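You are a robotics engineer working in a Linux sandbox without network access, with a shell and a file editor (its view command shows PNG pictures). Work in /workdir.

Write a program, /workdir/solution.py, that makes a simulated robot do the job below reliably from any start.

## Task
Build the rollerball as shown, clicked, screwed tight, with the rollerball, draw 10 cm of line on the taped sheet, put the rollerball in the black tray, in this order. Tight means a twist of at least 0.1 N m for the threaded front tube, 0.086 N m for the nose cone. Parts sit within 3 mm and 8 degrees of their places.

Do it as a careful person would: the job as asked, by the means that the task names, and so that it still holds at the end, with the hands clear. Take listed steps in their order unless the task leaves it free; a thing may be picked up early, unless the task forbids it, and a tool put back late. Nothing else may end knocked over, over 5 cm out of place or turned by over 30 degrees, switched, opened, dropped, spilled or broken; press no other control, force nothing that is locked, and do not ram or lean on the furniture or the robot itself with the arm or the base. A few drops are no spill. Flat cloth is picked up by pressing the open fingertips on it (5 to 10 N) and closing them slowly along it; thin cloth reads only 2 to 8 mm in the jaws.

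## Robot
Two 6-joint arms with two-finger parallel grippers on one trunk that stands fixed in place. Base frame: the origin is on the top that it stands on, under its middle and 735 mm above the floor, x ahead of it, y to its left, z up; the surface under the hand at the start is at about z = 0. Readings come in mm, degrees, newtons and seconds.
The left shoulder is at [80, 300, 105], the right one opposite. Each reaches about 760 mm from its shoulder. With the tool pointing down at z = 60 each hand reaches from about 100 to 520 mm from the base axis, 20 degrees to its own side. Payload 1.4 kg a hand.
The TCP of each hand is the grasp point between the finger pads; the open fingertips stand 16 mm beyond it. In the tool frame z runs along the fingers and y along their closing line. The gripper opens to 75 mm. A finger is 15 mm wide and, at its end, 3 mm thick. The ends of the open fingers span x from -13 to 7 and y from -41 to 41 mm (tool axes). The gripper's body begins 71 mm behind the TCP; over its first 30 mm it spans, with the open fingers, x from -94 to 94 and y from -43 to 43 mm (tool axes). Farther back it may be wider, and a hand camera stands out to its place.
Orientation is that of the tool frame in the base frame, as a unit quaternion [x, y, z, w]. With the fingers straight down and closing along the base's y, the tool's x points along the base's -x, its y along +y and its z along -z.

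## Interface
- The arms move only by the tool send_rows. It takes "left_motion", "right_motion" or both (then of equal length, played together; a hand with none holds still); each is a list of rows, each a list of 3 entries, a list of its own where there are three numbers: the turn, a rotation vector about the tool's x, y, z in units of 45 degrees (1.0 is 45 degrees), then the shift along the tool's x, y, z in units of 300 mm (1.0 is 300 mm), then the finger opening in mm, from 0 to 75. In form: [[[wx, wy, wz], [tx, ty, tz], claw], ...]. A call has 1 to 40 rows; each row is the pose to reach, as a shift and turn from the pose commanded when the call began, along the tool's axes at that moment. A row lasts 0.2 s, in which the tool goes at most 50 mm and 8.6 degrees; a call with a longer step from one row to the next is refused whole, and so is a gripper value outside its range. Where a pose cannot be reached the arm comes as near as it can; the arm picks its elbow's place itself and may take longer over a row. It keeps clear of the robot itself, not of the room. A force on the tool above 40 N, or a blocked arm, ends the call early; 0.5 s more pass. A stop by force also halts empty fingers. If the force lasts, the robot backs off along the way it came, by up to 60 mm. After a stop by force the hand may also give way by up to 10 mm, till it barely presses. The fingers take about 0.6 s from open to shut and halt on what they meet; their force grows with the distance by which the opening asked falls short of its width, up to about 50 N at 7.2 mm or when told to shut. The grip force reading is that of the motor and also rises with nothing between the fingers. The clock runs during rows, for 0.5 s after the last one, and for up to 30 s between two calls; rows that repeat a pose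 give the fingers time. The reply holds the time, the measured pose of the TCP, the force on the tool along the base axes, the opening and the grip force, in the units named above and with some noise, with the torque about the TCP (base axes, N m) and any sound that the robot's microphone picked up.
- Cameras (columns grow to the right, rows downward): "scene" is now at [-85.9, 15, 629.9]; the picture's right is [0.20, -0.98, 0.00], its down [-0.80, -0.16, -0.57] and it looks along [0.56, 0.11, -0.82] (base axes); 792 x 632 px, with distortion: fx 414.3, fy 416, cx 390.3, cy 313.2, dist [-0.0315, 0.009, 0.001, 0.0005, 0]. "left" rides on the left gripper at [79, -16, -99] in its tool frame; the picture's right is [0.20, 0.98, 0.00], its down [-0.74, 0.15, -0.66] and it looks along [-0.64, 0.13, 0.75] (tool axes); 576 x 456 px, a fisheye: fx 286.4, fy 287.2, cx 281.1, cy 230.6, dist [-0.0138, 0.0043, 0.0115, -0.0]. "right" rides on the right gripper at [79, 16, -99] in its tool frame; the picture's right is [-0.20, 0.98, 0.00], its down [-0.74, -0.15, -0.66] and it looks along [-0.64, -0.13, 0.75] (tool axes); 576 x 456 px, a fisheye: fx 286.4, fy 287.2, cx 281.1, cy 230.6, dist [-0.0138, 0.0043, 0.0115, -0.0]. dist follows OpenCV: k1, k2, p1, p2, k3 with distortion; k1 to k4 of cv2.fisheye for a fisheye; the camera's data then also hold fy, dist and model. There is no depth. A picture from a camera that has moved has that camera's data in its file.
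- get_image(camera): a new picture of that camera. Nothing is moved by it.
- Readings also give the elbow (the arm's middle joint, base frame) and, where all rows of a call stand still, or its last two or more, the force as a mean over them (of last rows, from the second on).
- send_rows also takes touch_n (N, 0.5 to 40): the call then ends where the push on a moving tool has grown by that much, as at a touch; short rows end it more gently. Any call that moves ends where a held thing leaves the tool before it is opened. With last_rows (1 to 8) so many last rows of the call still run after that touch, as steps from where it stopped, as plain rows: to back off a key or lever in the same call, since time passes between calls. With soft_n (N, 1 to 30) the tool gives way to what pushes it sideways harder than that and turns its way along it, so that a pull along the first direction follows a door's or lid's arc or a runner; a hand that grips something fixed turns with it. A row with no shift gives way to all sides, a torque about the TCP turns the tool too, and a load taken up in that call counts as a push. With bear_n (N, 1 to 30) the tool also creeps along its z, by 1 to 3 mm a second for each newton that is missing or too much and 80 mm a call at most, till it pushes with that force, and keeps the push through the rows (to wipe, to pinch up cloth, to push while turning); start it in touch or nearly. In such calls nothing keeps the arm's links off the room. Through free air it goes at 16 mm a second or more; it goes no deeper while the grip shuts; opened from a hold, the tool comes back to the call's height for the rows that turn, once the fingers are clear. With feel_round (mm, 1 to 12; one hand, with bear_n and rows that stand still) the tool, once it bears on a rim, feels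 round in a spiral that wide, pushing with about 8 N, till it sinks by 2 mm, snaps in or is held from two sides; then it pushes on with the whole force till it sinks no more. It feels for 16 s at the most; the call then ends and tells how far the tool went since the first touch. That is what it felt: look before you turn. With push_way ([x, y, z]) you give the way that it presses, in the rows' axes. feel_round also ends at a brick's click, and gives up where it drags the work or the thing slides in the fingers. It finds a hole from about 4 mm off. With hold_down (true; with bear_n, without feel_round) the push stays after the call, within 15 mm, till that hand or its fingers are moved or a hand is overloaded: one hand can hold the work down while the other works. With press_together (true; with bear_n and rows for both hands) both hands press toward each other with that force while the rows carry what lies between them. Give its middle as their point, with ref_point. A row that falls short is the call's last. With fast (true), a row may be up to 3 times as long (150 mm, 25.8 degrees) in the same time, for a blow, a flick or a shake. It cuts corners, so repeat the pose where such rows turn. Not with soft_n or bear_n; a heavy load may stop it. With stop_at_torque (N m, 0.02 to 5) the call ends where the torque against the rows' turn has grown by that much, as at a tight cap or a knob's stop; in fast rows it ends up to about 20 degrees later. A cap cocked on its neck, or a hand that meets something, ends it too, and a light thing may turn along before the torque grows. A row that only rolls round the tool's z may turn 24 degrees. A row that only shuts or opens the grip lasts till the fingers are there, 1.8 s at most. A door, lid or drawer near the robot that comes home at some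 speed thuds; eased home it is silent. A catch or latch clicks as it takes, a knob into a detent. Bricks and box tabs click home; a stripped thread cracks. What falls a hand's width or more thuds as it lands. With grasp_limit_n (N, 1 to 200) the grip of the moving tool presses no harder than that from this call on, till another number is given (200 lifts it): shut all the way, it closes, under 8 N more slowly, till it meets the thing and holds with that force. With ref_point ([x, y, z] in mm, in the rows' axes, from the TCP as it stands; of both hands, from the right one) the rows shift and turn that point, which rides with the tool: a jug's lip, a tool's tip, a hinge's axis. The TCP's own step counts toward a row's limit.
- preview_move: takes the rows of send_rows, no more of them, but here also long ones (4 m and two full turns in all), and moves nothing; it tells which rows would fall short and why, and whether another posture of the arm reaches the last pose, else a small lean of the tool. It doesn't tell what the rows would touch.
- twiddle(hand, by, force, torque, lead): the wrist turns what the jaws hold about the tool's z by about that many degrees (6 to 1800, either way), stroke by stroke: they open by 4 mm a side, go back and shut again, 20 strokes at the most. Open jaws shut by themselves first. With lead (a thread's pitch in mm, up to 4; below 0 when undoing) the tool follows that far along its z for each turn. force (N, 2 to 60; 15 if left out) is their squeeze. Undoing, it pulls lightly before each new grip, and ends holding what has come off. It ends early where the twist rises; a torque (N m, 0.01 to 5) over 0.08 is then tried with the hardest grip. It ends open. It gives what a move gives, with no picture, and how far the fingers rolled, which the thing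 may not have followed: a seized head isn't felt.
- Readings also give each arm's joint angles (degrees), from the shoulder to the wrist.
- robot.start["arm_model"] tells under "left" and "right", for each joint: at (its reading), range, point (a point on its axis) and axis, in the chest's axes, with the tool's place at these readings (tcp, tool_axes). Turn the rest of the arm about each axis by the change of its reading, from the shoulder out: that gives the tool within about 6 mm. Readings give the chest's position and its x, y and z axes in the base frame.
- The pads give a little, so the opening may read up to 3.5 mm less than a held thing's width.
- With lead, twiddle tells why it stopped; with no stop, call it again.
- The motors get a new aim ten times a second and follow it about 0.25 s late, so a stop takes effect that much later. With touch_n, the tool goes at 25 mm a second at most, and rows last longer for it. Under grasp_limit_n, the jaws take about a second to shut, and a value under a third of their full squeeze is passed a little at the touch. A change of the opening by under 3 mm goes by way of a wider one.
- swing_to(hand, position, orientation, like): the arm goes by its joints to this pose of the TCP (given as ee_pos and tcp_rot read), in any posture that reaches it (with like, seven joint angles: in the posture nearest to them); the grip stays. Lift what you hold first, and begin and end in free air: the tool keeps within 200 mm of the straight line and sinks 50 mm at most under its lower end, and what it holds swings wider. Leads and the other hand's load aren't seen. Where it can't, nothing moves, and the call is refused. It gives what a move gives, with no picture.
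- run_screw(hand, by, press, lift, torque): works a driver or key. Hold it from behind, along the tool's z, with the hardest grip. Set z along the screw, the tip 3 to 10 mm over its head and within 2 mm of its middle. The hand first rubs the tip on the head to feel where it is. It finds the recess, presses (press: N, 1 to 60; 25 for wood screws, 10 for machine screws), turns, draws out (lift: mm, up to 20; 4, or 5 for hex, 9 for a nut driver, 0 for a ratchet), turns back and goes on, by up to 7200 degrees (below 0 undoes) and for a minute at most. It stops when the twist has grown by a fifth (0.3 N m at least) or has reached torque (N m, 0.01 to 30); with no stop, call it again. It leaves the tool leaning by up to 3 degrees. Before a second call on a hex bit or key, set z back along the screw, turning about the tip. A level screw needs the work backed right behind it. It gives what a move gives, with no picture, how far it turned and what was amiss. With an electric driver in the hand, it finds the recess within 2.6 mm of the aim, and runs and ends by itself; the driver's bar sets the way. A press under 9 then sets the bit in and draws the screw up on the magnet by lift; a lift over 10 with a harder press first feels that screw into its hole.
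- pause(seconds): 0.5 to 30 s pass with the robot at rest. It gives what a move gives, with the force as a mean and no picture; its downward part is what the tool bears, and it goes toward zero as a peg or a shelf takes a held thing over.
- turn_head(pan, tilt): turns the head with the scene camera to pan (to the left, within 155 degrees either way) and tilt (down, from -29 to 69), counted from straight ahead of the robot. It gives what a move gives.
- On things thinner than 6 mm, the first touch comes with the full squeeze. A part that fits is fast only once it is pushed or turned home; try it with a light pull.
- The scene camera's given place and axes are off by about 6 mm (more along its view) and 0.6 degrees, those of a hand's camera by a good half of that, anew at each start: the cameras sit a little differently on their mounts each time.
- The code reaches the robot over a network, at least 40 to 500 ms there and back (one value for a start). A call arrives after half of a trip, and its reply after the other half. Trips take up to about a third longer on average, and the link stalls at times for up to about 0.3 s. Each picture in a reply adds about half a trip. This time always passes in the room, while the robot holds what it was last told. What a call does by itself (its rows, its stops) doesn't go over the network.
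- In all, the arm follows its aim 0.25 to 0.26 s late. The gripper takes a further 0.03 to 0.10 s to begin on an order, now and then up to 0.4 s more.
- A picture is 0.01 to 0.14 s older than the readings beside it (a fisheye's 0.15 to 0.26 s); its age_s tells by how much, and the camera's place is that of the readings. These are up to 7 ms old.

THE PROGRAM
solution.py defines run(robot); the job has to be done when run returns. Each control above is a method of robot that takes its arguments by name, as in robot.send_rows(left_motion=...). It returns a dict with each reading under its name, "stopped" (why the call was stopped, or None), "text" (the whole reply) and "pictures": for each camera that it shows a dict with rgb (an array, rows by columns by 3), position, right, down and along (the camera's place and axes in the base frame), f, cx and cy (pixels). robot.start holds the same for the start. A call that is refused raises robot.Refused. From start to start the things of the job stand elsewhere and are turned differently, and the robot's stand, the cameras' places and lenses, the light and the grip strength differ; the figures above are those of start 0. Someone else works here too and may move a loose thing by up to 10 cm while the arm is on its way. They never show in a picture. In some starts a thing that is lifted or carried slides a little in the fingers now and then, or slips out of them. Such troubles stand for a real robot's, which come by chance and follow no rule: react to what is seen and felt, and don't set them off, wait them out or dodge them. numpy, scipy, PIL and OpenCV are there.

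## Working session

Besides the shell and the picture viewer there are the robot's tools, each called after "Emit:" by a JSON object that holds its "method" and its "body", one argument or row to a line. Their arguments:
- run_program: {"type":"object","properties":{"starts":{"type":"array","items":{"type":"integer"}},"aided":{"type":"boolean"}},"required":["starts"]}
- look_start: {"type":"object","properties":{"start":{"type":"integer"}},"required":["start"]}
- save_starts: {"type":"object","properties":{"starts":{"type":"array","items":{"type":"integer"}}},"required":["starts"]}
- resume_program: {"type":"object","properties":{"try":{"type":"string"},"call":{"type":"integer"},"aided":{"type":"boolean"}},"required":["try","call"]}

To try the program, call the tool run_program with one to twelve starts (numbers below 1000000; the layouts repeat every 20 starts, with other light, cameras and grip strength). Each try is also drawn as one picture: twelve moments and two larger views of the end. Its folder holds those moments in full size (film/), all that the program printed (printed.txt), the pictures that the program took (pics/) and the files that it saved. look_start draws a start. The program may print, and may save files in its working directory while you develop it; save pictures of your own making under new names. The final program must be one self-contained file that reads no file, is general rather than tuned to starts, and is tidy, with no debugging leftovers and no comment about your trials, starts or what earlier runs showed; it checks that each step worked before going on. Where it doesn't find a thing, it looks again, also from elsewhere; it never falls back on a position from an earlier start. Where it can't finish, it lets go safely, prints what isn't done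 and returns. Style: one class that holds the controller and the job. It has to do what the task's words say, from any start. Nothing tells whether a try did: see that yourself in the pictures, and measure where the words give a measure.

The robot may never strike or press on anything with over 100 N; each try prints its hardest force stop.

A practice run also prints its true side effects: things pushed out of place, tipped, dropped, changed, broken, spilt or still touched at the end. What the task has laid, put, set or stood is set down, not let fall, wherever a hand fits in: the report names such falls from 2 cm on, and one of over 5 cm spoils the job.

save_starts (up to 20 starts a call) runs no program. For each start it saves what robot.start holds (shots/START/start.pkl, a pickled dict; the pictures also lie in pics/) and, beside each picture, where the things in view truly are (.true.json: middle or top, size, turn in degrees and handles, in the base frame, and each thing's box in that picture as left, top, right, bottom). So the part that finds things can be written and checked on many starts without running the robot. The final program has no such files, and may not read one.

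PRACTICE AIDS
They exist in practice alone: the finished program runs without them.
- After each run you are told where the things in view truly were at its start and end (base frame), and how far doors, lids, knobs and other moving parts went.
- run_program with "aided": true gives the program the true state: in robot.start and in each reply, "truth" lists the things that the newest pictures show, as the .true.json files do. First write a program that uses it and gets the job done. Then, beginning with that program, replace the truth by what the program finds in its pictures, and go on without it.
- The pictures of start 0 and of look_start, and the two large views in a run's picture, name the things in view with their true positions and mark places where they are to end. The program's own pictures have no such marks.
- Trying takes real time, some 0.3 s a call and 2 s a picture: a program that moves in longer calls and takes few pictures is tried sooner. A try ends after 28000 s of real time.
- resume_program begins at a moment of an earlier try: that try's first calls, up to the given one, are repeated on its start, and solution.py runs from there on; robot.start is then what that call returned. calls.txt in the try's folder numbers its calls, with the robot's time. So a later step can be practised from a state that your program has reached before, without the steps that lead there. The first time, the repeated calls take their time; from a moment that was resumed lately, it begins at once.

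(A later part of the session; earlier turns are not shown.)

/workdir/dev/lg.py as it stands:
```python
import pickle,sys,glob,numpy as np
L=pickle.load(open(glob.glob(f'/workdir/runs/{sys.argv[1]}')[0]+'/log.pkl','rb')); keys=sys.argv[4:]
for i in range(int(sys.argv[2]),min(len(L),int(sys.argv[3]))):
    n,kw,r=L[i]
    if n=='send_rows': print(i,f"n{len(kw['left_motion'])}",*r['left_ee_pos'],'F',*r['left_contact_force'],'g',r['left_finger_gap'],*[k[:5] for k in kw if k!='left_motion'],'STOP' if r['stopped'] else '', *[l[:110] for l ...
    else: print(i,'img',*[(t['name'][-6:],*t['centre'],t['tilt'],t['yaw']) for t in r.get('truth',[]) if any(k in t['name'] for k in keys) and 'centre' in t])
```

Emit:
{"method": "run_program", "body": {
  "starts": [101,102,104,107,110,113,116,118,119,112,105,100],
  "aided": true
}}

```text
start 101: the program ran to its end; ended at 613 s after 368 calls; force stops 0; side effects: gp barrel is still touched; picture: runs/029_start101/film.png
truly, at the start (base frame, mm): brass balance weight middle [361.0, 309.0, 36.0], turned -89.0 degrees; red band middle [360.0, 441.0, 29.0], turned -89.0 degrees; black grip sleeve middle [413.0, 354.0, 39.0], turned -89.0 degrees; white ring middle [360.0, 397.0, 29.0], turned -89.0 degrees; ink refill middle [412.0, 442.0, 68.0], turned -89.0 degrees; threaded front tube middle [412.0, 398.0, 52.0], turned -89.0 degrees; nose cone middle [361.0, 353.0, 39.0], turned -89.0 degrees; rollerball middle [270.0, 160.0, 54.0], turned -90.0 degrees; taped sheet middle [290.0, 25.0, 0.0], its own corners [[202.0, 87.0, 0.0], [202.0, -37.0, 0.0], [378.0, -37.0, 0.0], [378.0, 87.0, 0.0]], 100% lying open; tray top [430.0, 85.0, 4.0], turned -82.0 degrees; square water flask middle [420.0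, -330.0, 31.0], turned -90.0 degrees; flask cap middle [420.0, -260.0, 8.0], turned -90.0 degrees; pen parts board middle [387.0, 375.0, 18.0], turned -89.0 degrees; mixing dish middle [420.0, -410.0, 9.0], turned -90.0 degrees; paint caddy middle [275.0, -340.0, 14.0], turned -90.0 degrees; medium blue brush middle [323.0, -152.0, 18.0], turned -90.0 degrees
truly, at the end (base frame, mm): red band middle [424.0, 88.0, 50.0], turned -173.0 degrees; black grip sleeve middle [428.0, 60.0, 50.0], turned -173.0 degrees; white ring middle [430.0, 44.0, 50.0], turned -173.0 degrees; ink refill middle [426.0, 74.0, 50.0], turned -173.0 degrees; threaded front tube middle [428.0, 60.0, 50.0], turned -173.0 degrees; nose cone middle [432.0, 30.0, 50.0], turned -173.0 degrees; rollerball middle [420.0, 121.0, 50.0], turned -173.0 degrees; taped sheet middle [290.0, 25.0, 1.0], its own corners [[202.0, 87.0, 0.0], [202.0, -37.0, 0.0], [378.0, -37.0, 0.0], [378.0, 87.0, 0.0]], 100% lying open; tray top [430.0, 85.0, 4.0], turned -82.0 degrees; black tray middle [430.0, 85.0, 8.0], turned -82.0 degrees; square water flask middle [420.0, -330.0, 31.0], turned -90.0 degrees; flask cap middle [420.0, -260.0, 8.0], turned -90.0 degrees; mixing dish middle [420.0, -410.0, 9.0], turned -90.0 degrees; paint caddy middle [275.0, -340.0, 14.0], turned -90.0 degrees; medium blue brush middle [323.0, -152.0, 18.0], turned -90.0 degrees; leaflet middle [616.0, 248.0, 133.0], turned -94.0 degrees
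line 126
GAVE UP c 368 the tray is not where it was run gap 17.2
calls 369 pics 65 t 612.1 cpu 54 real 1555

start 102: the program ran to its end; ended at 686 s after 392 calls; force stops 0; side effects: none; picture: runs/029_start102/film.png
truly, at the start (base frame, mm): brass balance weight middle [232.0, 296.0, 36.0], turned -97.0 degrees; red band middle [249.0, 427.0, 29.0], turned -97.0 degrees; black grip sleeve middle [289.0, 333.0, 39.0], turned -97.0 degrees; white ring middle [243.0, 383.0, 29.0], turned -97.0 degrees; ink refill middle [300.0, 420.0, 68.0], turned -97.0 degrees; threaded front tube middle [295.0, 376.0, 52.0], turned -97.0 degrees; nose cone middle [238.0, 339.0, 39.0], turned -97.0 degrees; rollerball middle [270.0, 160.0, 54.0], turned -90.0 degrees; taped sheet middle [290.0, 25.0, 0.0], its own corners [[202.0, 87.0, 0.0], [202.0, -37.0, 0.0], [378.0, -37.0, 0.0], [378.0, 87.0, 0.0]], 100% lying open; tray top [435.0, 188.0, 4.0], turned -79.0 degrees; square water flask middle [420.0, -330.0, 31.0], turned -90.0 degrees; flask cap middle [420.0, -260.0, 8.0], turned -90.0 degrees; mixing dish middle [420.0, -410.0, 9.0], turned -90.0 degrees; black tray middle [435.0, 188.0, 8.0], turned -79.0 degrees; paint caddy middle [275.0, -340.0, 14.0], turned -90.0 degrees; pen parts board middle [266.0, 358.0, 18.0], turned -97.0 degrees
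truly, at the end (base frame, mm): red band middle [432.0, 224.0, 14.0], turned -169.0 degrees; black grip sleeve middle [437.0, 196.0, 14.0], turned -169.0 degrees; white ring middle [440.0, 180.0, 14.0], turned -169.0 degrees; threaded front tube middle [437.0, 196.0, 14.0], turned -169.0 degrees; nose cone middle [443.0, 166.0, 14.0], turned 12.0 degrees; rollerball middle [425.0, 256.0, 14.0], turned -169.0 degrees; taped sheet middle [290.0, 25.0, 0.0], its own corners [[202.0, 87.0, 0.0], [202.0, -37.0, 0.0], [378.0, -37.0, 0.0], [378.0, 87.0, 0.0]], 100% lying open; tray top [435.0, 188.0, 4.0], turned -79.0 degrees; square water flask middle [420.0, -330.0, 31.0], turned -90.0 degrees; black tray middle [435.0, 188.0, 8.0], turned -79.0 degrees; flask cap middle [420.0, -260.0, 8.0], turned -90.0 degrees; mixing dish middle [420.0, -410.0, 9.0], turned -90.0 degrees; paint caddy middle [275.0, -340.0, 14.0], turned -90.0 degrees; leaflet middle [609.0, 222.0, 133.0], turned -87.0 degrees; medium blue brush middle [323.0, -152.0, 18.0], turned -90.0 degrees; pen parts board middle [267.0, 358.0, 18.0], turned -97.0 degrees
line 128
calls 393 pics 65 t 685.1 cpu 54 real 1663

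start 104: the program ran to its end; ended at 710 s after 385 calls; force stops 0; side effects: none; picture: runs/029_start104/film.png
truly, at the start (base frame, mm): brass balance weight middle [269.0, 351.0, 36.0], turned -55.0 degrees; red band middle [194.0, 460.0, 29.0], turned -55.0 degrees; black grip sleeve middle [287.0, 417.0, 39.0], turned -55.0 degrees; white ring middle [219.0, 424.0, 29.0], turned -55.0 degrees; ink refill middle [236.0, 490.0, 68.0], turned -55.0 degrees; threaded front tube middle [261.0, 453.0, 52.0], turned -55.0 degrees; nose cone middle [244.0, 388.0, 39.0], turned -55.0 degrees; rollerball middle [270.0, 210.0, 54.0], turned -90.0 degrees; taped sheet middle [290.0, 75.0, 0.0], its own corners [[202.0, 137.0, 0.0], [202.0, 13.0, 0.0], [378.0, 13.0, 0.0], [378.0, 137.0, 0.0]], 100% lying open; tray top [441.0, 240.0, 4.0], turned -104.0 degrees; square water flask middle [420.0, -280.0, 31.0], turned -90.0 degrees; mixing dish middle [420.0, -360.0, 9.0], turned -90.0 degrees; black tray middle [441.0, 240.0, 8.0], turned -104.0 degrees; flask cap middle [420.0, -210.0, 8.0], turned -90.0 degrees; paint caddy middle [275.0, -290.0, 14.0], turned -90.0 degrees; pen parts board middle [253.0, 420.0, 18.0], turned -55.0 degrees
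truly, at the end (base frame, mm): red band middle [444.0, 237.0, 14.0], turned -16.0 degrees; black grip sleeve middle [436.0, 209.0, 14.0], turned -16.0 degrees; white ring middle [432.0, 194.0, 14.0], turned -16.0 degrees; threaded front tube middle [436.0, 210.0, 14.0], turned -16.0 degrees; nose cone middle [428.0, 180.0, 14.0], turned -16.0 degrees; rollerball middle [453.0, 269.0, 14.0], turned -16.0 degrees; taped sheet middle [290.0, 75.0, 0.0], its own corners [[202.0, 137.0, 0.0], [202.0, 13.0, 0.0], [378.0, 13.0, 0.0], [378.0, 137.0, 0.0]], 100% lying open; tray top [441.0, 240.0, 4.0], turned -104.0 degrees; black tray middle [441.0, 240.0, 8.0], turned -104.0 degrees; square water flask middle [420.0, -280.0, 31.0], turned -90.0 degrees; mixing dish middle [420.0, -360.0, 9.0], turned -90.0 degrees; flask cap middle [420.0, -210.0, 8.0], turned -90.0 degrees; leaflet middle [616.0, 218.0, 133.0], turned -90.0 degrees; paint caddy middle [275.0, -290.0, 14.0], turned -90.0 degrees; medium blue brush middle [327.0, -106.0, 19.0], turned -90.0 degrees; leaflet middle [644.0, -295.0, 133.0], turned -90.0 degrees
line 124
calls 386 pics 63 t 709.4 cpu 52 real 1738

start 107: the program ran to its end; ended at 665 s after 371 calls; force stops 0; side effects: gp barrel is still touched; picture: runs/029_start107/film.png
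truly, at the start (base frame, mm): brass balance weight middle [309.0, 268.0, 36.0], turned -102.0 degrees; red band middle [337.0, 397.0, 29.0], turned -102.0 degrees; black grip sleeve middle [369.0, 300.0, 39.0], turned -102.0 degrees; white ring middle [327.0, 354.0, 29.0], turned -102.0 degrees; ink refill middle [388.0, 386.0, 68.0], turned -102.0 degrees; threaded front tube middle [378.0, 343.0, 52.0], turned -102.0 degrees; nose cone middle [318.0, 311.0, 39.0], turned -102.0 degrees; rollerball middle [220.0, 110.0, 54.0], turned -90.0 degrees; taped sheet middle [240.0, -25.0, 0.0], its own corners [[152.0, 37.0, 0.0], [152.0, -87.0, 0.0], [328.0, -87.0, 0.0], [328.0, 37.0, 0.0]], 100% lying open; tray top [413.0, -5.0, 4.0], turned -96.0 degrees; flask cap middle [370.0, -310.0, 8.0], turned -90.0 degrees; pen parts board middle [348.0, 327.0, 18.0], turned -102.0 degrees; square water flask middle [370.0, -380.0, 31.0], turned -90.0 degrees; leaflet middle [574.0, 198.0, 133.0], turned -90.0 degrees; medium blue brush middle [273.0, -202.0, 18.0], turned -90.0 degrees; mixing dish middle [370.0, -460.0, 9.0], turned -90.0 degrees
truly, at the end (base frame, mm): red band middle [411.0, -2.0, 51.0], turned 168.0 degrees; black grip sleeve middle [406.0, -30.0, 52.0], turned 166.0 degrees; white ring middle [402.0, -45.0, 53.0], turned 165.0 degrees; ink refill middle [408.0, -16.0, 52.0], turned 151.0 degrees; threaded front tube middle [406.0, -29.0, 53.0], turned 9.0 degrees; nose cone middle [400.0, -60.0, 54.0], turned -6.0 degrees; rollerball middle [417.0, 30.0, 51.0], turned 169.0 degrees; taped sheet middle [240.0, -25.0, 0.0], its own corners [[152.0, 37.0, 0.0], [152.0, -87.0, 0.0], [328.0, -87.0, 0.0], [328.0, 37.0, 0.0]], 100% lying open; tray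 top [413.0, -5.0, 4.0], turned -96.0 degrees; black tray middle [413.0, -5.0, 8.0], turned -96.0 degrees; flask cap middle [370.0, -310.0, 8.0], turned -90.0 degrees; square water flask middle [370.0, -380.0, 31.0], turned -90.0 degrees; medium blue brush middle [273.0, -202.0, 18.0], turned -90.0 degrees; mixing dish middle [370.0, -460.0, 9.0], turned -90.0 degrees; leaflet middle [594.0, -395.0, 133.0], turned -90.0 degrees; thin red brush middle [273.0, -166.0, 17.0], turned -90.0 degrees
line 128
GAVE UP c 371 the tray is not where it was run gap 17.4
calls 372 pics 67 t 663.5 cpu 54 real 1620

start 110: the program ran to its end; ended at 622 s after 390 calls; force stops 0; side effects: gp barrel is still touched; picture: runs/029_start110/film.png
truly, at the start (base frame, mm): brass balance weight middle [240.0, 353.0, 36.0], turned -126.0 degrees; red band middle [319.0, 460.0, 29.0], turned -126.0 degrees; black grip sleeve middle [308.0, 358.0, 39.0], turned -126.0 degrees; white ring middle [293.0, 424.0, 29.0], turned -126.0 degrees; ink refill middle [361.0, 429.0, 68.0], turned -126.0 degrees; threaded front tube middle [334.0, 393.0, 52.0], turned -126.0 degrees; nose cone middle [266.0, 389.0, 39.0], turned -126.0 degrees; rollerball middle [270.0, 210.0, 54.0], turned -90.0 degrees; taped sheet middle [290.0, 75.0, 0.0], its own corners [[202.0, 137.0, 0.0], [202.0, 13.0, 0.0], [378.0, 13.0, 0.0], [378.0, 137.0, 0.0]], 100% lying open; tray top [479.0, 116.0, 4.0], turned -97.0 degrees; square water flask middle [420.0, -280.0, 31.0], turned -90.0 degrees; mixing dish middle [420.0, -360.0, 9.0], turned -90.0 degrees; flask cap middle [420.0, -210.0, 8.0], turned -90.0 degrees; paint caddy middle [275.0, -290.0, 14.0], turned -90.0 degrees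; pen parts board middle [300.0, 391.0, 18.0], turned -126.0 degrees; black tray middle [479.0, 116.0, 8.0], turned -97.0 degrees
truly, at the end (base frame, mm): red band middle [490.0, 116.0, 42.0], turned 161.0 degrees; black grip sleeve middle [486.0, 87.0, 44.0], turned 162.0 degrees; white ring middle [483.0, 72.0, 46.0], turned 161.0 degrees; threaded front tube middle [486.0, 88.0, 45.0], turned 135.0 degrees; nose cone middle [481.0, 57.0, 48.0], turned 13.0 degrees; rollerball middle [495.0, 148.0, 38.0], turned 171.0 degrees; taped sheet middle [290.0, 75.0, 0.0], its own corners [[202.0, 137.0, 0.0], [202.0, 13.0, 0.0], [378.0, 13.0, 0.0], [378.0, 137.0, 0.0]], 100% lying open; tray top [479.0, 116.0, 4.0], turned -97.0 degrees; black tray middle [479.0, 116.0, 8.0], turned -97.0 degrees; square water flask middle [420.0, -280.0, 31.0], turned -90.0 degrees; mixing dish middle [420.0, -360.0, 9.0], turned -90.0 degrees; flask cap middle [420.0, -210.0, 8.0], turned -90.0 degrees; paint caddy middle [275.0, -290.0, 14.0], turned -90.0 degrees; leaflet middle [647.0, 276.0, 133.0], turned -90.0 degrees; medium blue brush middle [327.0, -109.0, 18.0], turned -90.0 degrees; leaflet middle [644.0, -295.0, 133.0], turned -90.0 degrees
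line 120
GAVE UP c 390 the tray is not where it was run gap 17.3
calls 391 pics 68 t 621.2 cpu 52 real 1510

start 113: the program ran to its end; ended at 92 s after 46 calls; force stops 1, the hardest at 43 N; side effects: none; picture: runs/029_start113/film.png
truly, at the start (base frame, mm): brass balance weight middle [343.0, 254.0, 36.0], turned -78.0 degrees; red band middle [315.0, 383.0, 29.0], turned -78.0 degrees; black grip sleeve middle [385.0, 308.0, 39.0], turned -78.0 degrees; white ring middle [324.0, 340.0, 29.0], turned -78.0 degrees; ink refill middle [366.0, 394.0, 68.0], turned -78.0 degrees; threaded front tube middle [375.0, 351.0, 52.0], turned -78.0 degrees; nose cone middle [270.0, 227.0, 7.0], turned -47.0 degrees; rollerball middle [220.0, 110.0, 54.0], turned -90.0 degrees; taped sheet middle [240.0, -25.0, 0.0], its own corners [[152.0, 37.0, 0.0], [152.0, -87.0, 0.0], [328.0, -87.0, 0.0], [328.0, 37.0, 0.0]], 100% lying open; tray top [372.0, 58.0, 4.0], turned -91.0 degrees; flask cap middle [370.0, -310.0, 8.0], turned -90.0 degrees; pen parts board middle [355.0, 324.0, 18.0], turned -78.0 degrees; square water flask middle [370.0, -380.0, 31.0], turned -90.0 degrees; leaflet middle [557.0, 186.0, 133.0], turned -85.0 degrees; medium blue brush middle [273.0, -202.0, 18.0], turned -90.0 degrees; mixing dish middle [370.0, -460.0, 9.0], turned -90.0 degrees
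truly, at the end (base frame, mm): brass balance weight middle [343.0, 254.0, 36.0], turned -78.0 degrees; black grip sleeve middle [385.0, 308.0, 39.0], turned -78.0 degrees; white ring middle [324.0, 340.0, 29.0], turned -78.0 degrees; ink refill middle [366.0, 394.0, 68.0], turned -78.0 degrees; threaded front tube middle [375.0, 351.0, 52.0], turned -78.0 degrees; nose cone middle [270.0, 227.0, 7.0], turned -47.0 degrees; rollerball middle [220.0, 110.0, 54.0], turned -90.0 degrees; taped sheet middle [240.0, -25.0, 0.0], its own corners [[152.0, 37.0, 0.0], [152.0, -87.0, 0.0], [328.0, -87.0, 0.0], [328.0, 37.0, 0.0]], 100% lying open; tray top [372.0, 58.0, 4.0], turned -91.0 degrees; flask cap middle [370.0, -310.0, 8.0], turned -90.0 degrees; square water flask middle [370.0, -380.0, 31.0], turned -90.0 degrees; medium blue brush middle [273.0, -202.0, 18.0], turned -90.0 degrees; mixing dish middle [370.0, -460.0, 9.0], turned -90.0 degrees; leaflet middle [594.0, -395.0, 133.0], turned -90.0 degrees; thin red brush middle [273.0, -166.0, 17.0], turned -90.0 degrees; paint caddy middle [225.0, -390.0, 14.0], turned -90.0 degrees
GAVE UP c 34 a move was stopped in row 2 (left hand): the force on the tool passed its limit at 43 N (the readings are from after the stop); the commanded pose is now the measured one move gap 18.6
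calls 47 pics 18 t 91.6 cpu 18 real 214

start 116: the program ran to its end; ended at 428 s after 299 calls; force stops 0; side effects: none; picture: runs/029_start116/film.png
truly, at the start (base frame, mm): brass balance weight middle [317.0, 194.0, 36.0], turned -66.0 degrees; red band middle [265.0, 315.0, 29.0], turned -66.0 degrees; black grip sleeve middle [347.0, 255.0, 39.0], turned -66.0 degrees; white ring middle [282.0, 274.0, 29.0], turned -66.0 degrees; ink refill middle [312.0, 335.0, 68.0], turned -66.0 degrees; threaded front tube middle [330.0, 295.0, 52.0], turned -66.0 degrees; nose cone middle [312.0, 228.0, 39.0], turned 56.0 degrees; rollerball middle [270.0, 110.0, 54.0], turned -90.0 degrees; taped sheet middle [290.0, -25.0, 0.0], its own corners [[202.0, 37.0, 0.0], [202.0, -87.0, 0.0], [378.0, -87.0, 0.0], [378.0, 37.0, 0.0]], 100% lying open; tray top [450.0, 8.0, 4.0], turned -88.0 degrees; flask cap middle [420.0, -310.0, 8.0], turned -90.0 degrees; square water flask middle [420.0, -380.0, 31.0], turned -90.0 degrees; pen parts board middle [315.0, 265.0, 18.0], turned -66.0 degrees; medium blue brush middle [323.0, -202.0, 18.0], turned -90.0 degrees; paint caddy middle [275.0, -390.0, 14.0], turned -90.0 degrees; thin red brush middle [323.0, -166.0, 17.0], turned -90.0 degrees
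truly, at the end (base frame, mm): red band middle [270.0, 110.0, 86.0], turned -110.0 degrees; black grip sleeve middle [270.0, 110.0, 115.0], turned -101.0 degrees; white ring middle [270.0, 110.0, 130.0], turned -104.0 degrees; ink refill middle [270.0, 110.0, 101.0], turned -108.0 degrees; threaded front tube middle [270.0, 110.0, 114.0], turned -131.0 degrees; nose cone middle [312.0, 230.0, 39.0], turned 55.0 degrees; rollerball middle [270.0, 110.0, 54.0], turned -90.0 degrees; taped sheet middle [290.0, -25.0, 0.0], its own corners [[202.0, 37.0, 0.0], [202.0, -87.0, 0.0], [378.0, -87.0, 0.0], [378.0, 37.0, 0.0]], 100% lying open; tray top [450.0, 8.0, 4.0], turned -88.0 degrees; flask cap middle [420.0, -310.0, 8.0], turned -90.0 degrees; square water flask middle [420.0, -380.0, 31.0], turned -90.0 degrees; medium blue brush middle [323.0, -202.0, 18.0], turned -90.0 degrees; paint caddy middle [275.0, -390.0, 14.0], turned -90.0 degrees; thin red brush middle [323.0, -166.0, 17.0], turned -90.0 degrees; mixing dish middle [420.0, -460.0, 9.0], turned -90.0 degrees; brush rest middle [303.0, -165.0, 9.0], turned -90.0 degrees
GAVE UP c 288 the nose cone is not where it was expected pick gap 33.6
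calls 300 pics 66 t 427.7 cpu 47 real 823

start 118: the program ran to its end; ended at 393 s after 259 calls; force stops 0; side effects: none; picture: runs/029_start118/film.png
truly, at the start (base frame, mm): brass balance weight middle [332.0, 330.0, 36.0], turned -56.0 degrees; red band middle [259.0, 439.0, 29.0], turned -56.0 degrees; black grip sleeve middle [351.0, 395.0, 39.0], turned -56.0 degrees; white ring middle [298.0, 400.0, 29.0], turned -88.0 degrees; ink refill middle [302.0, 468.0, 68.0], turned -56.0 degrees; threaded front tube middle [327.0, 432.0, 52.0], turned -56.0 degrees; nose cone middle [308.0, 366.0, 39.0], turned -56.0 degrees; rollerball middle [270.0, 210.0, 54.0], turned -90.0 degrees; taped sheet middle [290.0, 75.0, 0.0], its own corners [[202.0, 137.0, 0.0], [202.0, 13.0, 0.0], [378.0, 13.0, 0.0], [378.0, 137.0, 0.0]], 100% lying open; tray top [456.0, 161.0, 4.0], turned -79.0 degrees; square water flask middle [420.0, -280.0, 31.0], turned -90.0 degrees; mixing dish middle [420.0, -360.0, 9.0], turned -90.0 degrees; flask cap middle [420.0, -210.0, 8.0], turned -90.0 degrees; paint caddy middle [275.0, -290.0, 14.0], turned -90.0 degrees; pen parts board middle [317.0, 399.0, 18.0], turned -56.0 degrees; black tray middle [456.0, 161.0, 8.0], turned -79.0 degrees
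truly, at the end (base frame, mm): red band middle [270.0, 210.0, 86.0], turned -77.0 degrees; black grip sleeve middle [270.0, 210.0, 115.0], turned -79.0 degrees; white ring middle [299.0, 401.0, 29.0], turned -88.0 degrees; ink refill middle [270.0, 210.0, 101.0], turned -99.0 degrees; threaded front tube middle [270.0, 210.0, 114.0], turned -121.0 degrees; nose cone middle [308.0, 366.0, 39.0], turned -57.0 degrees; rollerball middle [270.0, 210.0, 54.0], turned -90.0 degrees; taped sheet middle [290.0, 75.0, 0.0], its own corners [[202.0, 137.0, 0.0], [202.0, 13.0, 0.0], [378.0, 13.0, 0.0], [378.0, 137.0, 0.0]], 100% lying open; tray top [456.0, 161.0, 4.0], turned -79.0 degrees; square water flask middle [420.0, -280.0, 31.0], turned -90.0 degrees; mixing dish middle [420.0, -360.0, 9.0], turned -90.0 degrees; flask cap middle [420.0, -210.0, 8.0], turned -90.0 degrees; paint caddy middle [275.0, -290.0, 14.0], turned -90.0 degrees; thick black brush middle [323.0, -30.0, 19.0], turned -90.0 degrees; medium blue brush middle [323.0, -102.0, 18.0], turned -90.0 degrees; leaflet middle [644.0, -295.0, 133.0], turned -90.0 degrees
GAVE UP c 248 the white ring is not where it was expected pick gap 33.3
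calls 260 pics 53 t 392.6 cpu 37 real 730

start 119: the program ran to its end; ended at 611 s after 363 calls; force stops 0; side effects: none; picture: runs/029_start119/film.png
truly, at the start (base frame, mm): brass balance weight middle [177.0, 444.0, 36.0], turned -124.0 degrees; red band middle [251.0, 554.0, 29.0], turned -124.0 degrees; black grip sleeve middle [244.0, 452.0, 39.0], turned -124.0 degrees; white ring middle [226.0, 517.0, 29.0], turned -124.0 degrees; ink refill middle [294.0, 524.0, 68.0], turned -124.0 degrees; threaded front tube middle [269.0, 488.0, 52.0], turned -124.0 degrees; nose cone middle [201.0, 481.0, 39.0], turned -124.0 degrees; rollerball middle [270.0, 360.0, 54.0], turned -90.0 degrees; taped sheet middle [290.0, 225.0, 0.0], its own corners [[202.0, 287.0, 0.0], [202.0, 163.0, 0.0], [378.0, 163.0, 0.0], [378.0, 287.0, 0.0]], 100% lying open; tray top [458.0, 268.0, 4.0], turned -88.0 degrees; mixing dish middle [420.0, -210.0, 9.0], turned -90.0 degrees; pen parts board middle [235.0, 484.0, 18.0], turned -124.0 degrees; square water flask middle [420.0, -130.0, 31.0], turned -90.0 degrees; paint caddy middle [275.0, -140.0, 14.0], turned -90.0 degrees; flask cap middle [420.0, -60.0, 8.0], turned -90.0 degrees; leaflet middle [644.0, -145.0, 133.0], turned -90.0 degrees
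truly, at the end (base frame, mm): red band middle [300.0, 200.0, 11.0], turned 163.0 degrees; black grip sleeve middle [292.0, 172.0, 10.0], turned 163.0 degrees; white ring middle [288.0, 157.0, 11.0], turned 163.0 degrees; threaded front tube middle [292.0, 172.0, 11.0], turned 161.0 degrees; nose cone middle [284.0, 143.0, 11.0], turned -7.0 degrees; rollerball middle [309.0, 231.0, 10.0], turned 164.0 degrees; taped sheet middle [290.0, 225.0, 0.0], its own corners [[202.0, 287.0, 0.0], [202.0, 162.0, 0.0], [378.0, 162.0, 0.0], [378.0, 287.0, 0.0]], 100% lying open; tray top [458.0, 268.0, 4.0], turned -88.0 degrees; mixing dish middle [420.0, -210.0, 9.0], turned -90.0 degrees; square water flask middle [420.0, -130.0, 31.0], turned -90.0 degrees; paint caddy middle [275.0, -140.0, 14.0], turned -90.0 degrees; thick black brush middle [325.0, 118.0, 19.0], turned -91.0 degrees; black tray middle [458.0, 268.0, 8.0], turned -88.0 degrees; flask cap middle [420.0, -60.0, 8.0], turned -90.0 degrees; thin red brush middle [324.0, 82.0, 18.0], turned -91.0 degrees; brush rest middle [303.0, 83.0, 9.0], turned -91.0 degrees
GAVE UP c 353 a move was stopped in row 1 (left hand): the held thing left the tool; the commanded pose is now the measured one travel gap 0.0
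calls 364 pics 65 t 610.7 cpu 47 real 1482

start 112: the program ran to its end; ended at 141 s after 94 calls; force stops 1, the hardest at 40 N; side effects: gp board is still touched; gp band is still touched; picture: runs/029_start112/film.png
truly, at the start (base frame, mm): brass balance weight middle [281.0, 253.0, 36.0], turned -72.0 degrees; red band middle [240.0, 378.0, 29.0], turned -72.0 degrees; black grip sleeve middle [316.0, 311.0, 39.0], turned -72.0 degrees; white ring middle [253.0, 336.0, 29.0], turned -72.0 degrees; ink refill middle [289.0, 394.0, 68.0], turned -72.0 degrees; threaded front tube middle [303.0, 352.0, 52.0], turned -72.0 degrees; nose cone middle [267.0, 294.0, 39.0], turned -72.0 degrees; rollerball middle [220.0, 110.0, 54.0], turned -90.0 degrees; taped sheet middle [240.0, -25.0, 0.0], its own corners [[152.0, 37.0, 0.0], [152.0, -87.0, 0.0], [328.0, -87.0, 0.0], [328.0, 37.0, 0.0]], 100% lying open; tray top [422.0, 8.0, 4.0], turned -90.0 degrees; flask cap middle [370.0, -310.0, 8.0], turned -90.0 degrees; square water flask middle [370.0, -380.0, 31.0], turned -90.0 degrees; pen parts board middle [285.0, 323.0, 18.0], turned -72.0 degrees; medium blue brush middle [273.0, -202.0, 18.0], turned -90.0 degrees; mixing dish middle [370.0, -460.0, 9.0], turned -90.0 degrees; leaflet middle [594.0, -395.0, 133.0], turned -90.0 degrees
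truly, at the end (base frame, mm): red band middle [239.0, 377.0, 29.0], turned -75.0 degrees; black grip sleeve middle [315.0, 310.0, 39.0], turned -71.0 degrees; white ring middle [253.0, 335.0, 29.0], turned -71.0 degrees; ink refill middle [220.0, 110.0, 101.0], turned -152.0 degrees; threaded front tube middle [302.0, 351.0, 52.0], turned -71.0 degrees; nose cone middle [267.0, 293.0, 39.0], turned -71.0 degrees; rollerball middle [220.0, 110.0, 54.0], turned -90.0 degrees; taped sheet middle [240.0, -25.0, 0.0], its own corners [[152.0, 37.0, 0.0], [152.0, -87.0, 0.0], [328.0, -87.0, 0.0], [328.0, 37.0, 0.0]], 100% lying open; tray top [422.0, 8.0, 4.0], turned -90.0 degrees; pen parts board middle [284.0, 322.0, 18.0], turned -71.0 degrees; flask cap middle [370.0, -310.0, 8.0], turned -90.0 degrees; square water flask middle [370.0, -380.0, 31.0], turned -90.0 degrees; medium blue brush middle [273.0, -202.0, 18.0], turned -90.0 degrees; mixing dish middle [370.0, -460.0, 9.0], turned -90.0 degrees; leaflet middle [594.0, -395.0, 133.0], turned -90.0 degrees; thin red brush middle [273.0, -166.0, 17.0], turned -90.0 degrees
GAVE UP c 94 the fingers missed the red band fetch gap 22.3
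calls 95 pics 24 t 140.9 cpu 24 real 330

start 105: the program ran to its end; ended at 412 s after 283 calls; force stops 0; side effects: none; picture: runs/029_start105/film.png
truly, at the start (base frame, mm): brass balance weight middle [243.0, 267.0, 36.0], turned -82.0 degrees; red band middle [225.0, 398.0, 29.0], turned -82.0 degrees; black grip sleeve middle [289.0, 318.0, 39.0], turned -82.0 degrees; white ring middle [231.0, 354.0, 29.0], turned -82.0 degrees; ink refill middle [277.0, 405.0, 68.0], turned -82.0 degrees; threaded front tube middle [283.0, 361.0, 52.0], turned -82.0 degrees; nose cone middle [237.0, 310.0, 39.0], turned -82.0 degrees; rollerball middle [270.0, 160.0, 54.0], turned -90.0 degrees; taped sheet middle [290.0, 25.0, 0.0], its own corners [[202.0, 87.0, 0.0], [202.0, -37.0, 0.0], [378.0, -37.0, 0.0], [378.0, 87.0, 0.0]], 100% lying open; tray top [381.0, 246.0, 4.0], turned 94.0 degrees; square water flask middle [420.0, -330.0, 31.0], turned -90.0 degrees; black tray middle [381.0, 246.0, 8.0], turned 94.0 degrees; flask cap middle [420.0, -260.0, 8.0], turned -90.0 degrees; mixing dish middle [420.0, -410.0, 9.0], turned -90.0 degrees; paint caddy middle [275.0, -340.0, 14.0], turned -90.0 degrees; pen parts board middle [260.0, 336.0, 18.0], turned -82.0 degrees
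truly, at the end (base frame, mm): red band middle [270.0, 160.0, 86.0], turned -112.0 degrees; black grip sleeve middle [270.0, 160.0, 115.0], turned -115.0 degrees; ink refill middle [270.0, 160.0, 101.0], turned -113.0 degrees; threaded front tube middle [270.0, 160.0, 114.0], turned -141.0 degrees; nose cone middle [237.0, 310.0, 39.0], turned -82.0 degrees; rollerball middle [270.0, 160.0, 54.0], turned -87.0 degrees; taped sheet middle [290.0, 25.0, 0.0], its own corners [[202.0, 87.0, 0.0], [202.0, -37.0, 0.0], [378.0, -37.0, 0.0], [378.0, 87.0, 0.0]], 100% lying open; tray top [381.0, 246.0, 4.0], turned 94.0 degrees; square water flask middle [420.0, -330.0, 31.0], turned -90.0 degrees; flask cap middle [420.0, -260.0, 8.0], turned -90.0 degrees; mixing dish middle [420.0, -410.0, 9.0], turned -90.0 degrees; paint caddy middle [275.0, -340.0, 14.0], turned -90.0 degrees; medium blue brush middle [323.0, -152.0, 18.0], turned -90.0 degrees; thin red brush middle [323.0, -116.0, 17.0], turned -90.0 degrees; brush rest middle [303.0, -115.0, 9.0], turned -90.0 degrees; thick black brush middle [323.0, -80.0, 19.0], turned -90.0 degrees
GAVE UP c 272 the fingers missed the white ring fetch gap 0.0
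calls 284 pics 55 t 411.3 cpu 38 real 762

start 100: the program ran to its end; ended at 116 s after 79 calls; force stops 0; side effects: none; picture: runs/029_start100/film.png
truly, at the start (base frame, mm): brass balance weight middle [238.0, 306.0, 36.0], turned -120.0 degrees; red band middle [304.0, 419.0, 29.0], turned -120.0 degrees; black grip sleeve middle [305.0, 317.0, 39.0], turned -120.0 degrees; white ring middle [282.0, 381.0, 29.0], turned -120.0 degrees; ink refill middle [349.0, 393.0, 68.0], turned -120.0 degrees; threaded front tube middle [327.0, 355.0, 52.0], turned -120.0 degrees; nose cone middle [260.0, 344.0, 39.0], turned -120.0 degrees; rollerball middle [270.0, 160.0, 54.0], turned -90.0 degrees; taped sheet middle [290.0, 25.0, 0.0], its own corners [[202.0, 87.0, 0.0], [202.0, -37.0, 0.0], [378.0, -37.0, 0.0], [378.0, 87.0, 0.0]], 100% lying open; tray top [421.0, 91.0, 4.0], turned -92.0 degrees; square water flask middle [420.0, -330.0, 31.0], turned -90.0 degrees; flask cap middle [420.0, -260.0, 8.0], turned -90.0 degrees; pen parts board middle [293.0, 349.0, 18.0], turned -120.0 degrees; mixing dish middle [420.0, -410.0, 9.0], turned -90.0 degrees; paint caddy middle [275.0, -340.0, 14.0], turned -90.0 degrees; leaflet middle [585.0, 228.0, 133.0], turned -91.0 degrees
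truly, at the end (base frame, mm): brass balance weight middle [238.0, 306.0, 36.0], turned -120.0 degrees; black grip sleeve middle [305.0, 317.0, 39.0], turned -120.0 degrees; ink refill middle [270.0, 160.0, 101.0], turned -156.0 degrees; threaded front tube middle [327.0, 355.0, 52.0], turned -120.0 degrees; nose cone middle [260.0, 344.0, 39.0], turned -120.0 degrees; rollerball middle [270.0, 160.0, 54.0], turned -90.0 degrees; taped sheet middle [290.0, 25.0, 0.0], its own corners [[202.0, 87.0, 0.0], [202.0, -37.0, 0.0], [378.0, -37.0, 0.0], [378.0, 87.0, 0.0]], 100% lying open; tray top [421.0, 91.0, 4.0], turned -92.0 degrees; square water flask middle [420.0, -330.0, 31.0], turned -90.0 degrees; flask cap middle [420.0, -260.0, 8.0], turned -90.0 degrees; mixing dish middle [420.0, -410.0, 9.0], turned -90.0 degrees; paint caddy middle [275.0, -340.0, 14.0], turned -90.0 degrees; medium blue brush middle [323.0, -152.0, 18.0], turned -90.0 degrees; black tray middle [421.0, 91.0, 8.0], turned -92.0 degrees; thin red brush middle [323.0, -116.0, 17.0], turned -90.0 degrees; thick black brush middle [323.0, -80.0, 19.0], turned -90.0 degrees
GAVE UP c 68 the fingers missed the brass weight fetch gap 0.0
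calls 80 pics 24 t 115.6 cpu 21 real 283
```

```bash
cd /workdir/dev; echo 100; python3 lg.py 029_start100 57 69 brass; echo 105; python3 lg.py 029_start105 262 273 white;  echo 112; python3 lg.py 029_start112 84 95 band board; echo 113; python3 lg.py 029_start113 26 35 refill; for s in 100 105 112 113; do cat ../runs/029_start$s/out.txt | grep -v GAVE | cut -c1-130; ls ../runs/029_start$s | grep fit | tail -1; done
```

```text
100
57 n2 235.8 310.4 74.4 F -1.0 1.2 0.8 g 25.7 
58 img ('weight', 238.0, 306.0, 36.0, 0, -120.0)
59 n2 236.2 309.9 74.1 F -0.2 1.6 0.4 g 25.7  left hand out of reach, approached as far as the arm can: row 1 (row 1: the arm would meet the robot's body; s
60 img ('weight', 238.0, 306.0, 36.0, 0, -120.0)
61 n2 236.2 309.9 74.1 F 0.3 0.4 0.4 g 25.7  left hand out of reach, approached as far as the arm can: row 1 (row 1: the arm would meet the robot's body; s
62 n2 236.2 309.9 74.1 F -0.9 0.7 0.1 g 25.7  left hand out of reach, approached as far as the arm can: row 1 (row 1: the arm would meet the robot's body; s
63 n2 236.2 309.9 74.1 F 0.4 0.2 0.9 g 25.7  left hand out of reach, approached as far as the arm can: row 1 (row 1: the arm would meet the robot's body; s
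64 n2 236.1 309.8 74.0 F -0.4 0.7 0.0 g 25.7  left hand out of reach, approached as far as the arm can: row 1 (row 1: the arm would meet the robot's body; s
65 n2 236.1 309.8 74.0 F -0.4 -0.4 0.8 g 25.7  left hand out of reach, approached as far as the arm can: row 1 (row 1: the arm would meet the robot's body; s
66 n2 236.1 309.8 74.0 F -0.6 -0.2 0.0 g 25.7  left hand out of reach, approached as far as the arm can: row 1 (row 1: the arm would meet the robot's body; s
67 n3 235.8 310.1 73.1 F 0.4 0.2 0.2 g 0.0 grasp 
68 img ('weight', 238.0, 306.0, 36.0, 0, -120.0)
105
262 img ('e ring', 231.0, 354.0, 29.0, 0, -82.0)
263 n2 229.5 358.9 50.3 F 0.9 -1.1 2.6 g 33.1  left hand out of reach, approached as far as the arm can: row 1 (row 1: the arm would meet the robot's body; s
264 img ('e ring', 231.0, 354.0, 29.0, 0, -82.0)
265 n2 229.5 358.9 50.3 F 0.3 -0.7 0.6 g 33.1  left hand out of reach, approached as far as the arm can: row 1 (row 1: the arm would meet the robot's body; s
266 n2 229.4 358.9 50.2 F 0.1 -0.4 1.1 g 33.1  left hand out of reach, approached as far as the arm can: row 1 (row 1: the arm would meet the robot's body; s
267 n2 229.4 358.9 50.2 F 0.1 -0.7 0.6 g 33.1  left hand out of reach, approached as far as the arm can: row 1 (row 1: the arm would meet the robot's body; s
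268 n2 229.4 358.9 50.2 F 0.3 -0.9 0.7 g 33.1  left hand out of reach, approached as far as the arm can: row 1 (row 1: the arm would meet the robot's body; s
269 n2 229.4 358.9 50.2 F 0.0 -0.4 1.5 g 33.1  left hand out of reach, approached as far as the arm can: row 1 (row 1: the arm would meet the robot's body; s
270 n2 229.4 358.9 50.2 F -1.0 -1.7 0.3 g 33.1  left hand out of reach, approached as far as the arm can: row 1 (row 1: the arm would meet the robot's body; s
271 n3 229.8 359.5 50.9 F 1.4 0.3 3.9 g 0.0 grasp 
272 img ('e ring', 232.0, 353.0, 29.0, 0, -83.0)
112
84 n3 213.5 107.9 118.7 F 1.2 -0.8 0.6 g 23.8 grasp 
85 n4 212.2 109.4 198.8 F -0.4 1.4 -1.7 g 23.8 
86 n10 237.2 381.5 196.9 F 1.4 0.6 1.7 g 36.7 
87 n6 240.3 380.6 58.8 F 0.0 -1.1 2.0 g 36.7 
88 img ('d band', 240.0, 378.0, 29.0, 0, -72.0) (' board', 285.0, 323.0, 18.0, 0, -72.0)
89 n2 242.8 375.8 42.9 F -0.1 0.6 2.2 g 36.7 
90 img ('d band', 240.0, 378.0, 29.0, 0, -72.0) (' board', 285.0, 323.0, 18.0, 0, -72.0)
91 n2 242.4 375.7 42.2 F 0.8 1.2 5.2 g 36.7 
92 n2 242.1 376.0 41.5 F 0.7 0.3 18.6 g 36.7 
93 n3 241.5 375.5 42.3 F 0.1 2.1 1.5 g 22.3 grasp STOP stopped in row 1 (left hand): the force on the tool passed its limit at 40 N (the readings are from after the 
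94 img ('d band', 238.0, 375.0, 29.0, 0, -72.0) (' board', 284.0, 322.0, 18.0, 0, -71.0)
113
26 n6 348.1 391.1 189.9 F -4.7 -8.2 1.8 g 21.6 
27 n3 352.9 393.6 157.5 F -2.6 -15.6 9.4 g 20.7 
28 n2 352.6 393.5 155.0 F -5.1 -20.4 10.6 g 20.2 
29 n2 352.6 394.6 153.8 F -5.4 -24.6 10.3 g 20.0 
30 n2 352.4 396.0 153.3 F -3.4 -27.0 11.3 g 19.6 
31 n2 352.1 397.0 154.1 F -2.3 -30.6 10.8 g 19.3 
32 img ('refill', 366.0, 394.0, 68.0, 0, -78.0)
33 n3 353.9 391.8 150.0 F -3.3 -5.6 -0.1 g 18.6 STOP stopped in row 2 (left hand): the force on the tool passed its limit at 43 N (the readings are from after the 
34 img ('refill', 366.0, 394.0, 68.0, 0, -78.0)
slack rms [0.1  0.11 0.1  0.06 0.08 0.1 ]
  efill [ 1.9 -1.  -1.7] [-1.1  0.4 -0.4  0.5 -2.5  0. ] 4.7
calls 80 pics 24 t 115.6 cpu 21 real 283
fit_023.jpg
slack rms [0.19 0.31 0.16 0.3  0.17 0.16]
  fit19 c55 sheet 1.00 holder 0.72 rollerball 0.59 refill 0.38 slack [-0.06 -0.08 -0.11 -0.01  0.3  -0.21]
  efill [ 1.2 -0.6 -2.7] [ 0.3 -0.  -0.   0.2  1.2 -0. ] 4.8
  fit26 c85 sheet 1.00 holder 0.75 rollerball 0.52 weight 0.20 slack [-0.02 -0.08 -0.1  -0.11  0.19 -0.23]
  eight [ 1.6 -0.2 -2.8] [ 0.  -0.1 -0.1  0.2 -0.  -0. ] 8.4
   band [ 0.5  0.8 13.1] [ 0.4  0.2 -0.  -0.4  2.3  0. ] 19.2
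   band [ 0.7  1.1 13.2] [ 0.5  0.3 -0.1 -0.3  2.   0. ] 19.2
   band [ 2.3 -1.6 -2.5] [ 0.7  0.4  0.5 -0.4  1.9  0. ] 19.2
   tube [ 0.6 -0.1 -2. ] [-0.1  0.1  0.3 -0.5  2.8  0. ] 19.4
  tight 1456 [0, 0.14, 0.19, 0.2, 0.28]
  leeve [ 1.2 -0.4 -2.3] [-0.2  0.2 -0.  -0.5  2.2  0. ] 18.2
calls 284 pics 55 t 411.3 cpu 38 real 762
fit_062.jpg
  fit3 c5 sheet 0.35 holder 0.00 fingers 0.97 slack [ 0.    0.01 -0.01 -0.03  0.03 -0.  ]
  fit4 c7 sheet 0.15 holder 0.00 fingers 0.89 slack [0.   0.   0.01 0.01 0.02 0.  ]
  fit5 c9 sheet 0.45 holder 0.00 fingers 1.00 slack [ 0.    0.01  0.01  0.01  0.01 -0.  ]
  fit6 c12 sheet 0.39 holder 0.00 fingers 0.89 slack [ 0.    0.01  0.   -0.   -0.02  0.01]
  fit7 c14 sheet 0.68 holder 0.29 fingers 0.90 slack [-0.   -0.02  0.01 -0.04  0.01  0.02]
  fit8 c16 sheet 0.00 holder 0.25 fingers 0.90 slack [-0.    0.   -0.    0.01 -0.01 -0.  ]
slack rms [0.22 0.12 0.09 0.06 0.15 0.1 ]
  fit18 c42 sheet 0.38 holder 0.79 rollerball 0.61 refill 0.81 slack [ 0.29 -0.43 -0.23  0.38  0.1   0.49]
  efill [ 3.7 -4.  -5. ] [-0.1  0.  -0.  -0.2 -0.4 -0. ] 4.7
  fit26 c83 sheet 0.35 holder 0.73 rollerball 0.60 weight 0.60 slack [ 0.75 -0.41 -0.05  0.07  0.38  0.7 ]
  eight [ 0.6 -0.9  0.2] [ 0.1  0.2  0.2 -0.3  0.5  0. ] 8.6
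calls 95 pics 24 t 140.9 cpu 24 real 330
fit_030.jpg
slack rms [0.35 0.29 0.21 0.22 0.38 0.29]
  fit14 c32 board 0.70 refill 0.32 slack [-0.01  0.02  0.06  0.1   0.09 -0.04]
calls 47 pics 18 t 91.6 cpu 18 real 214
fit_014.jpg
```

```bash
cd /workdir/dev; python3 lg.py 029_start119 340 354 roller | cut -c1-150; grep -h -e touch -e drawn -e " tray" ../runs/029_*/out.txt | grep -v GAVE | cut -c1-90 | paste - - - - | head -8; python3 - <<'E'
import cv2,numpy as np,glob
def last(s,k=-1): return cv2.imread(sorted(glob.glob(f'/workdir/runs/029_start{s}/fit_*'))[k])
ims=[last(101),last(110),last(113),last(112,0),last(112,1),last(112,2)]
ims=[cv2.resize(i,None,fx=.5,fy=.5,interpolation=cv2.INTER_AREA) for i in ims]
cv2.imwrite('/workdir/v/a.png',np.vstack([np.hstack(ims[:3]),np.hstack(ims[3:])]))
E
```

```text
340 n3 310.4 238.7 93.0 F 0.5 0.0 -0.9 g 31.5 
341 n6 311.0 244.4 91.7 F 2.1 -0.9 -0.2 g 42.5 
342 n2 310.9 244.5 76.7 F -0.8 0.5 0.7 g 42.5 
343 img ('erball', 312.0, 249.0, 11.0, 91, 166.0)
344 n2 308.8 244.8 47.0 F 0.8 -0.9 0.8 g 42.5 
345 n2 309.0 244.4 21.7 F -2.1 1.4 0.3 g 42.5 
346 img ('erball', 312.0, 249.0, 11.0, 91, 166.0)
347 n2 308.7 245.2 18.1 F 0.9 0.7 -0.2 g 42.5 
348 n3 308.7 245.2 18.1 F 0.1 0.5 -0.1 g 17.4 grasp 
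349 n6 308.6 245.7 56.7 F -0.2 0.6 -1.7 g 17.4 
350 img ('erball', 311.0, 249.0, 49.0, 91, 166.0)
351 n3 309.0 245.3 91.1 F -2.7 -0.1 -2.6 g 0.0  heard: thud
352 n2 309.2 245.2 91.0 F -0.1 -0.1 0.3 g 0.0 STOP stopped in row 1 (left hand): the held thing left the tool; the commanded pose is now the measured 
353 img ('erball', 312.0, 264.0, 10.0, 89, 166.0)
  touch [1.26 1.94 5.13] [-0.3, 0.0, -0.1]	  drawn [3.87 6.66 1.19] [-2.0, -1.2, 4.6]	  tray [429.76  90.65  -0.15]	  fit79 c367 tray 0.28 rollerball 0.75 slack [-0.   -0.11 -0.08 -0.02 -0.02 -0.  ]
  touch [2.57 0.97 9.54] [-0.2, 0.4, -0.6]	  drawn [4.29 4.97 5.17] [-2.1, 1.1, 4.0]	  tray [454.9  186.71  -0.65]	  tray [446.39 225.11  -0.95]
  in tray [445.92 224.6   17.29]	  touch [2.8  1.9  6.09] [-1.0, 1.3, -1.5]	  drawn [3.07 7.02 3.97] [-2.3, -1.0, 4.6]	  fit75 c373 tray 0.40 slack [ 0.   -0.14 -0.08  0.1   0.04 -0.01]
  tray [443.68 247.2   -0.29]	  tray [443.02 247.34   0.17]	  in tray [442.25 247.77  14.68]	  touch [2.84 1.54 7.94] [0.3, 0.7, -1.0]
  drawn [6.89 3.6  3.41] [-1.4, -1.9, 4.9]	  tray [407.54   1.76  -0.23]	  fit81 c370 tray 0.08 rollerball 0.61 slack [-0.   -0.04 -0.04 -0.02 -0.03 -0.  ]	  touch [2.32 2.82 3.77] [-0.6, -1.3, 0.7]
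  drawn [2.89 8.7  1.62] [-2.8, 1.7, 3.9]	  fit79 c382 tray 0.33 slack [ 0.   -0.1  -0.09 -0.05 -0.01 -0.  ]	  fit80 c384 tray 0.34 slack [-0.   -0.19 -0.13 -0.02 -0.01  0.  ]	  tray [493.76 123.49  -0.9 ]
  fit82 c389 tray 0.24 rollerball 0.41 slack [-0.  0. -0. -0.  0.  0.]			
```

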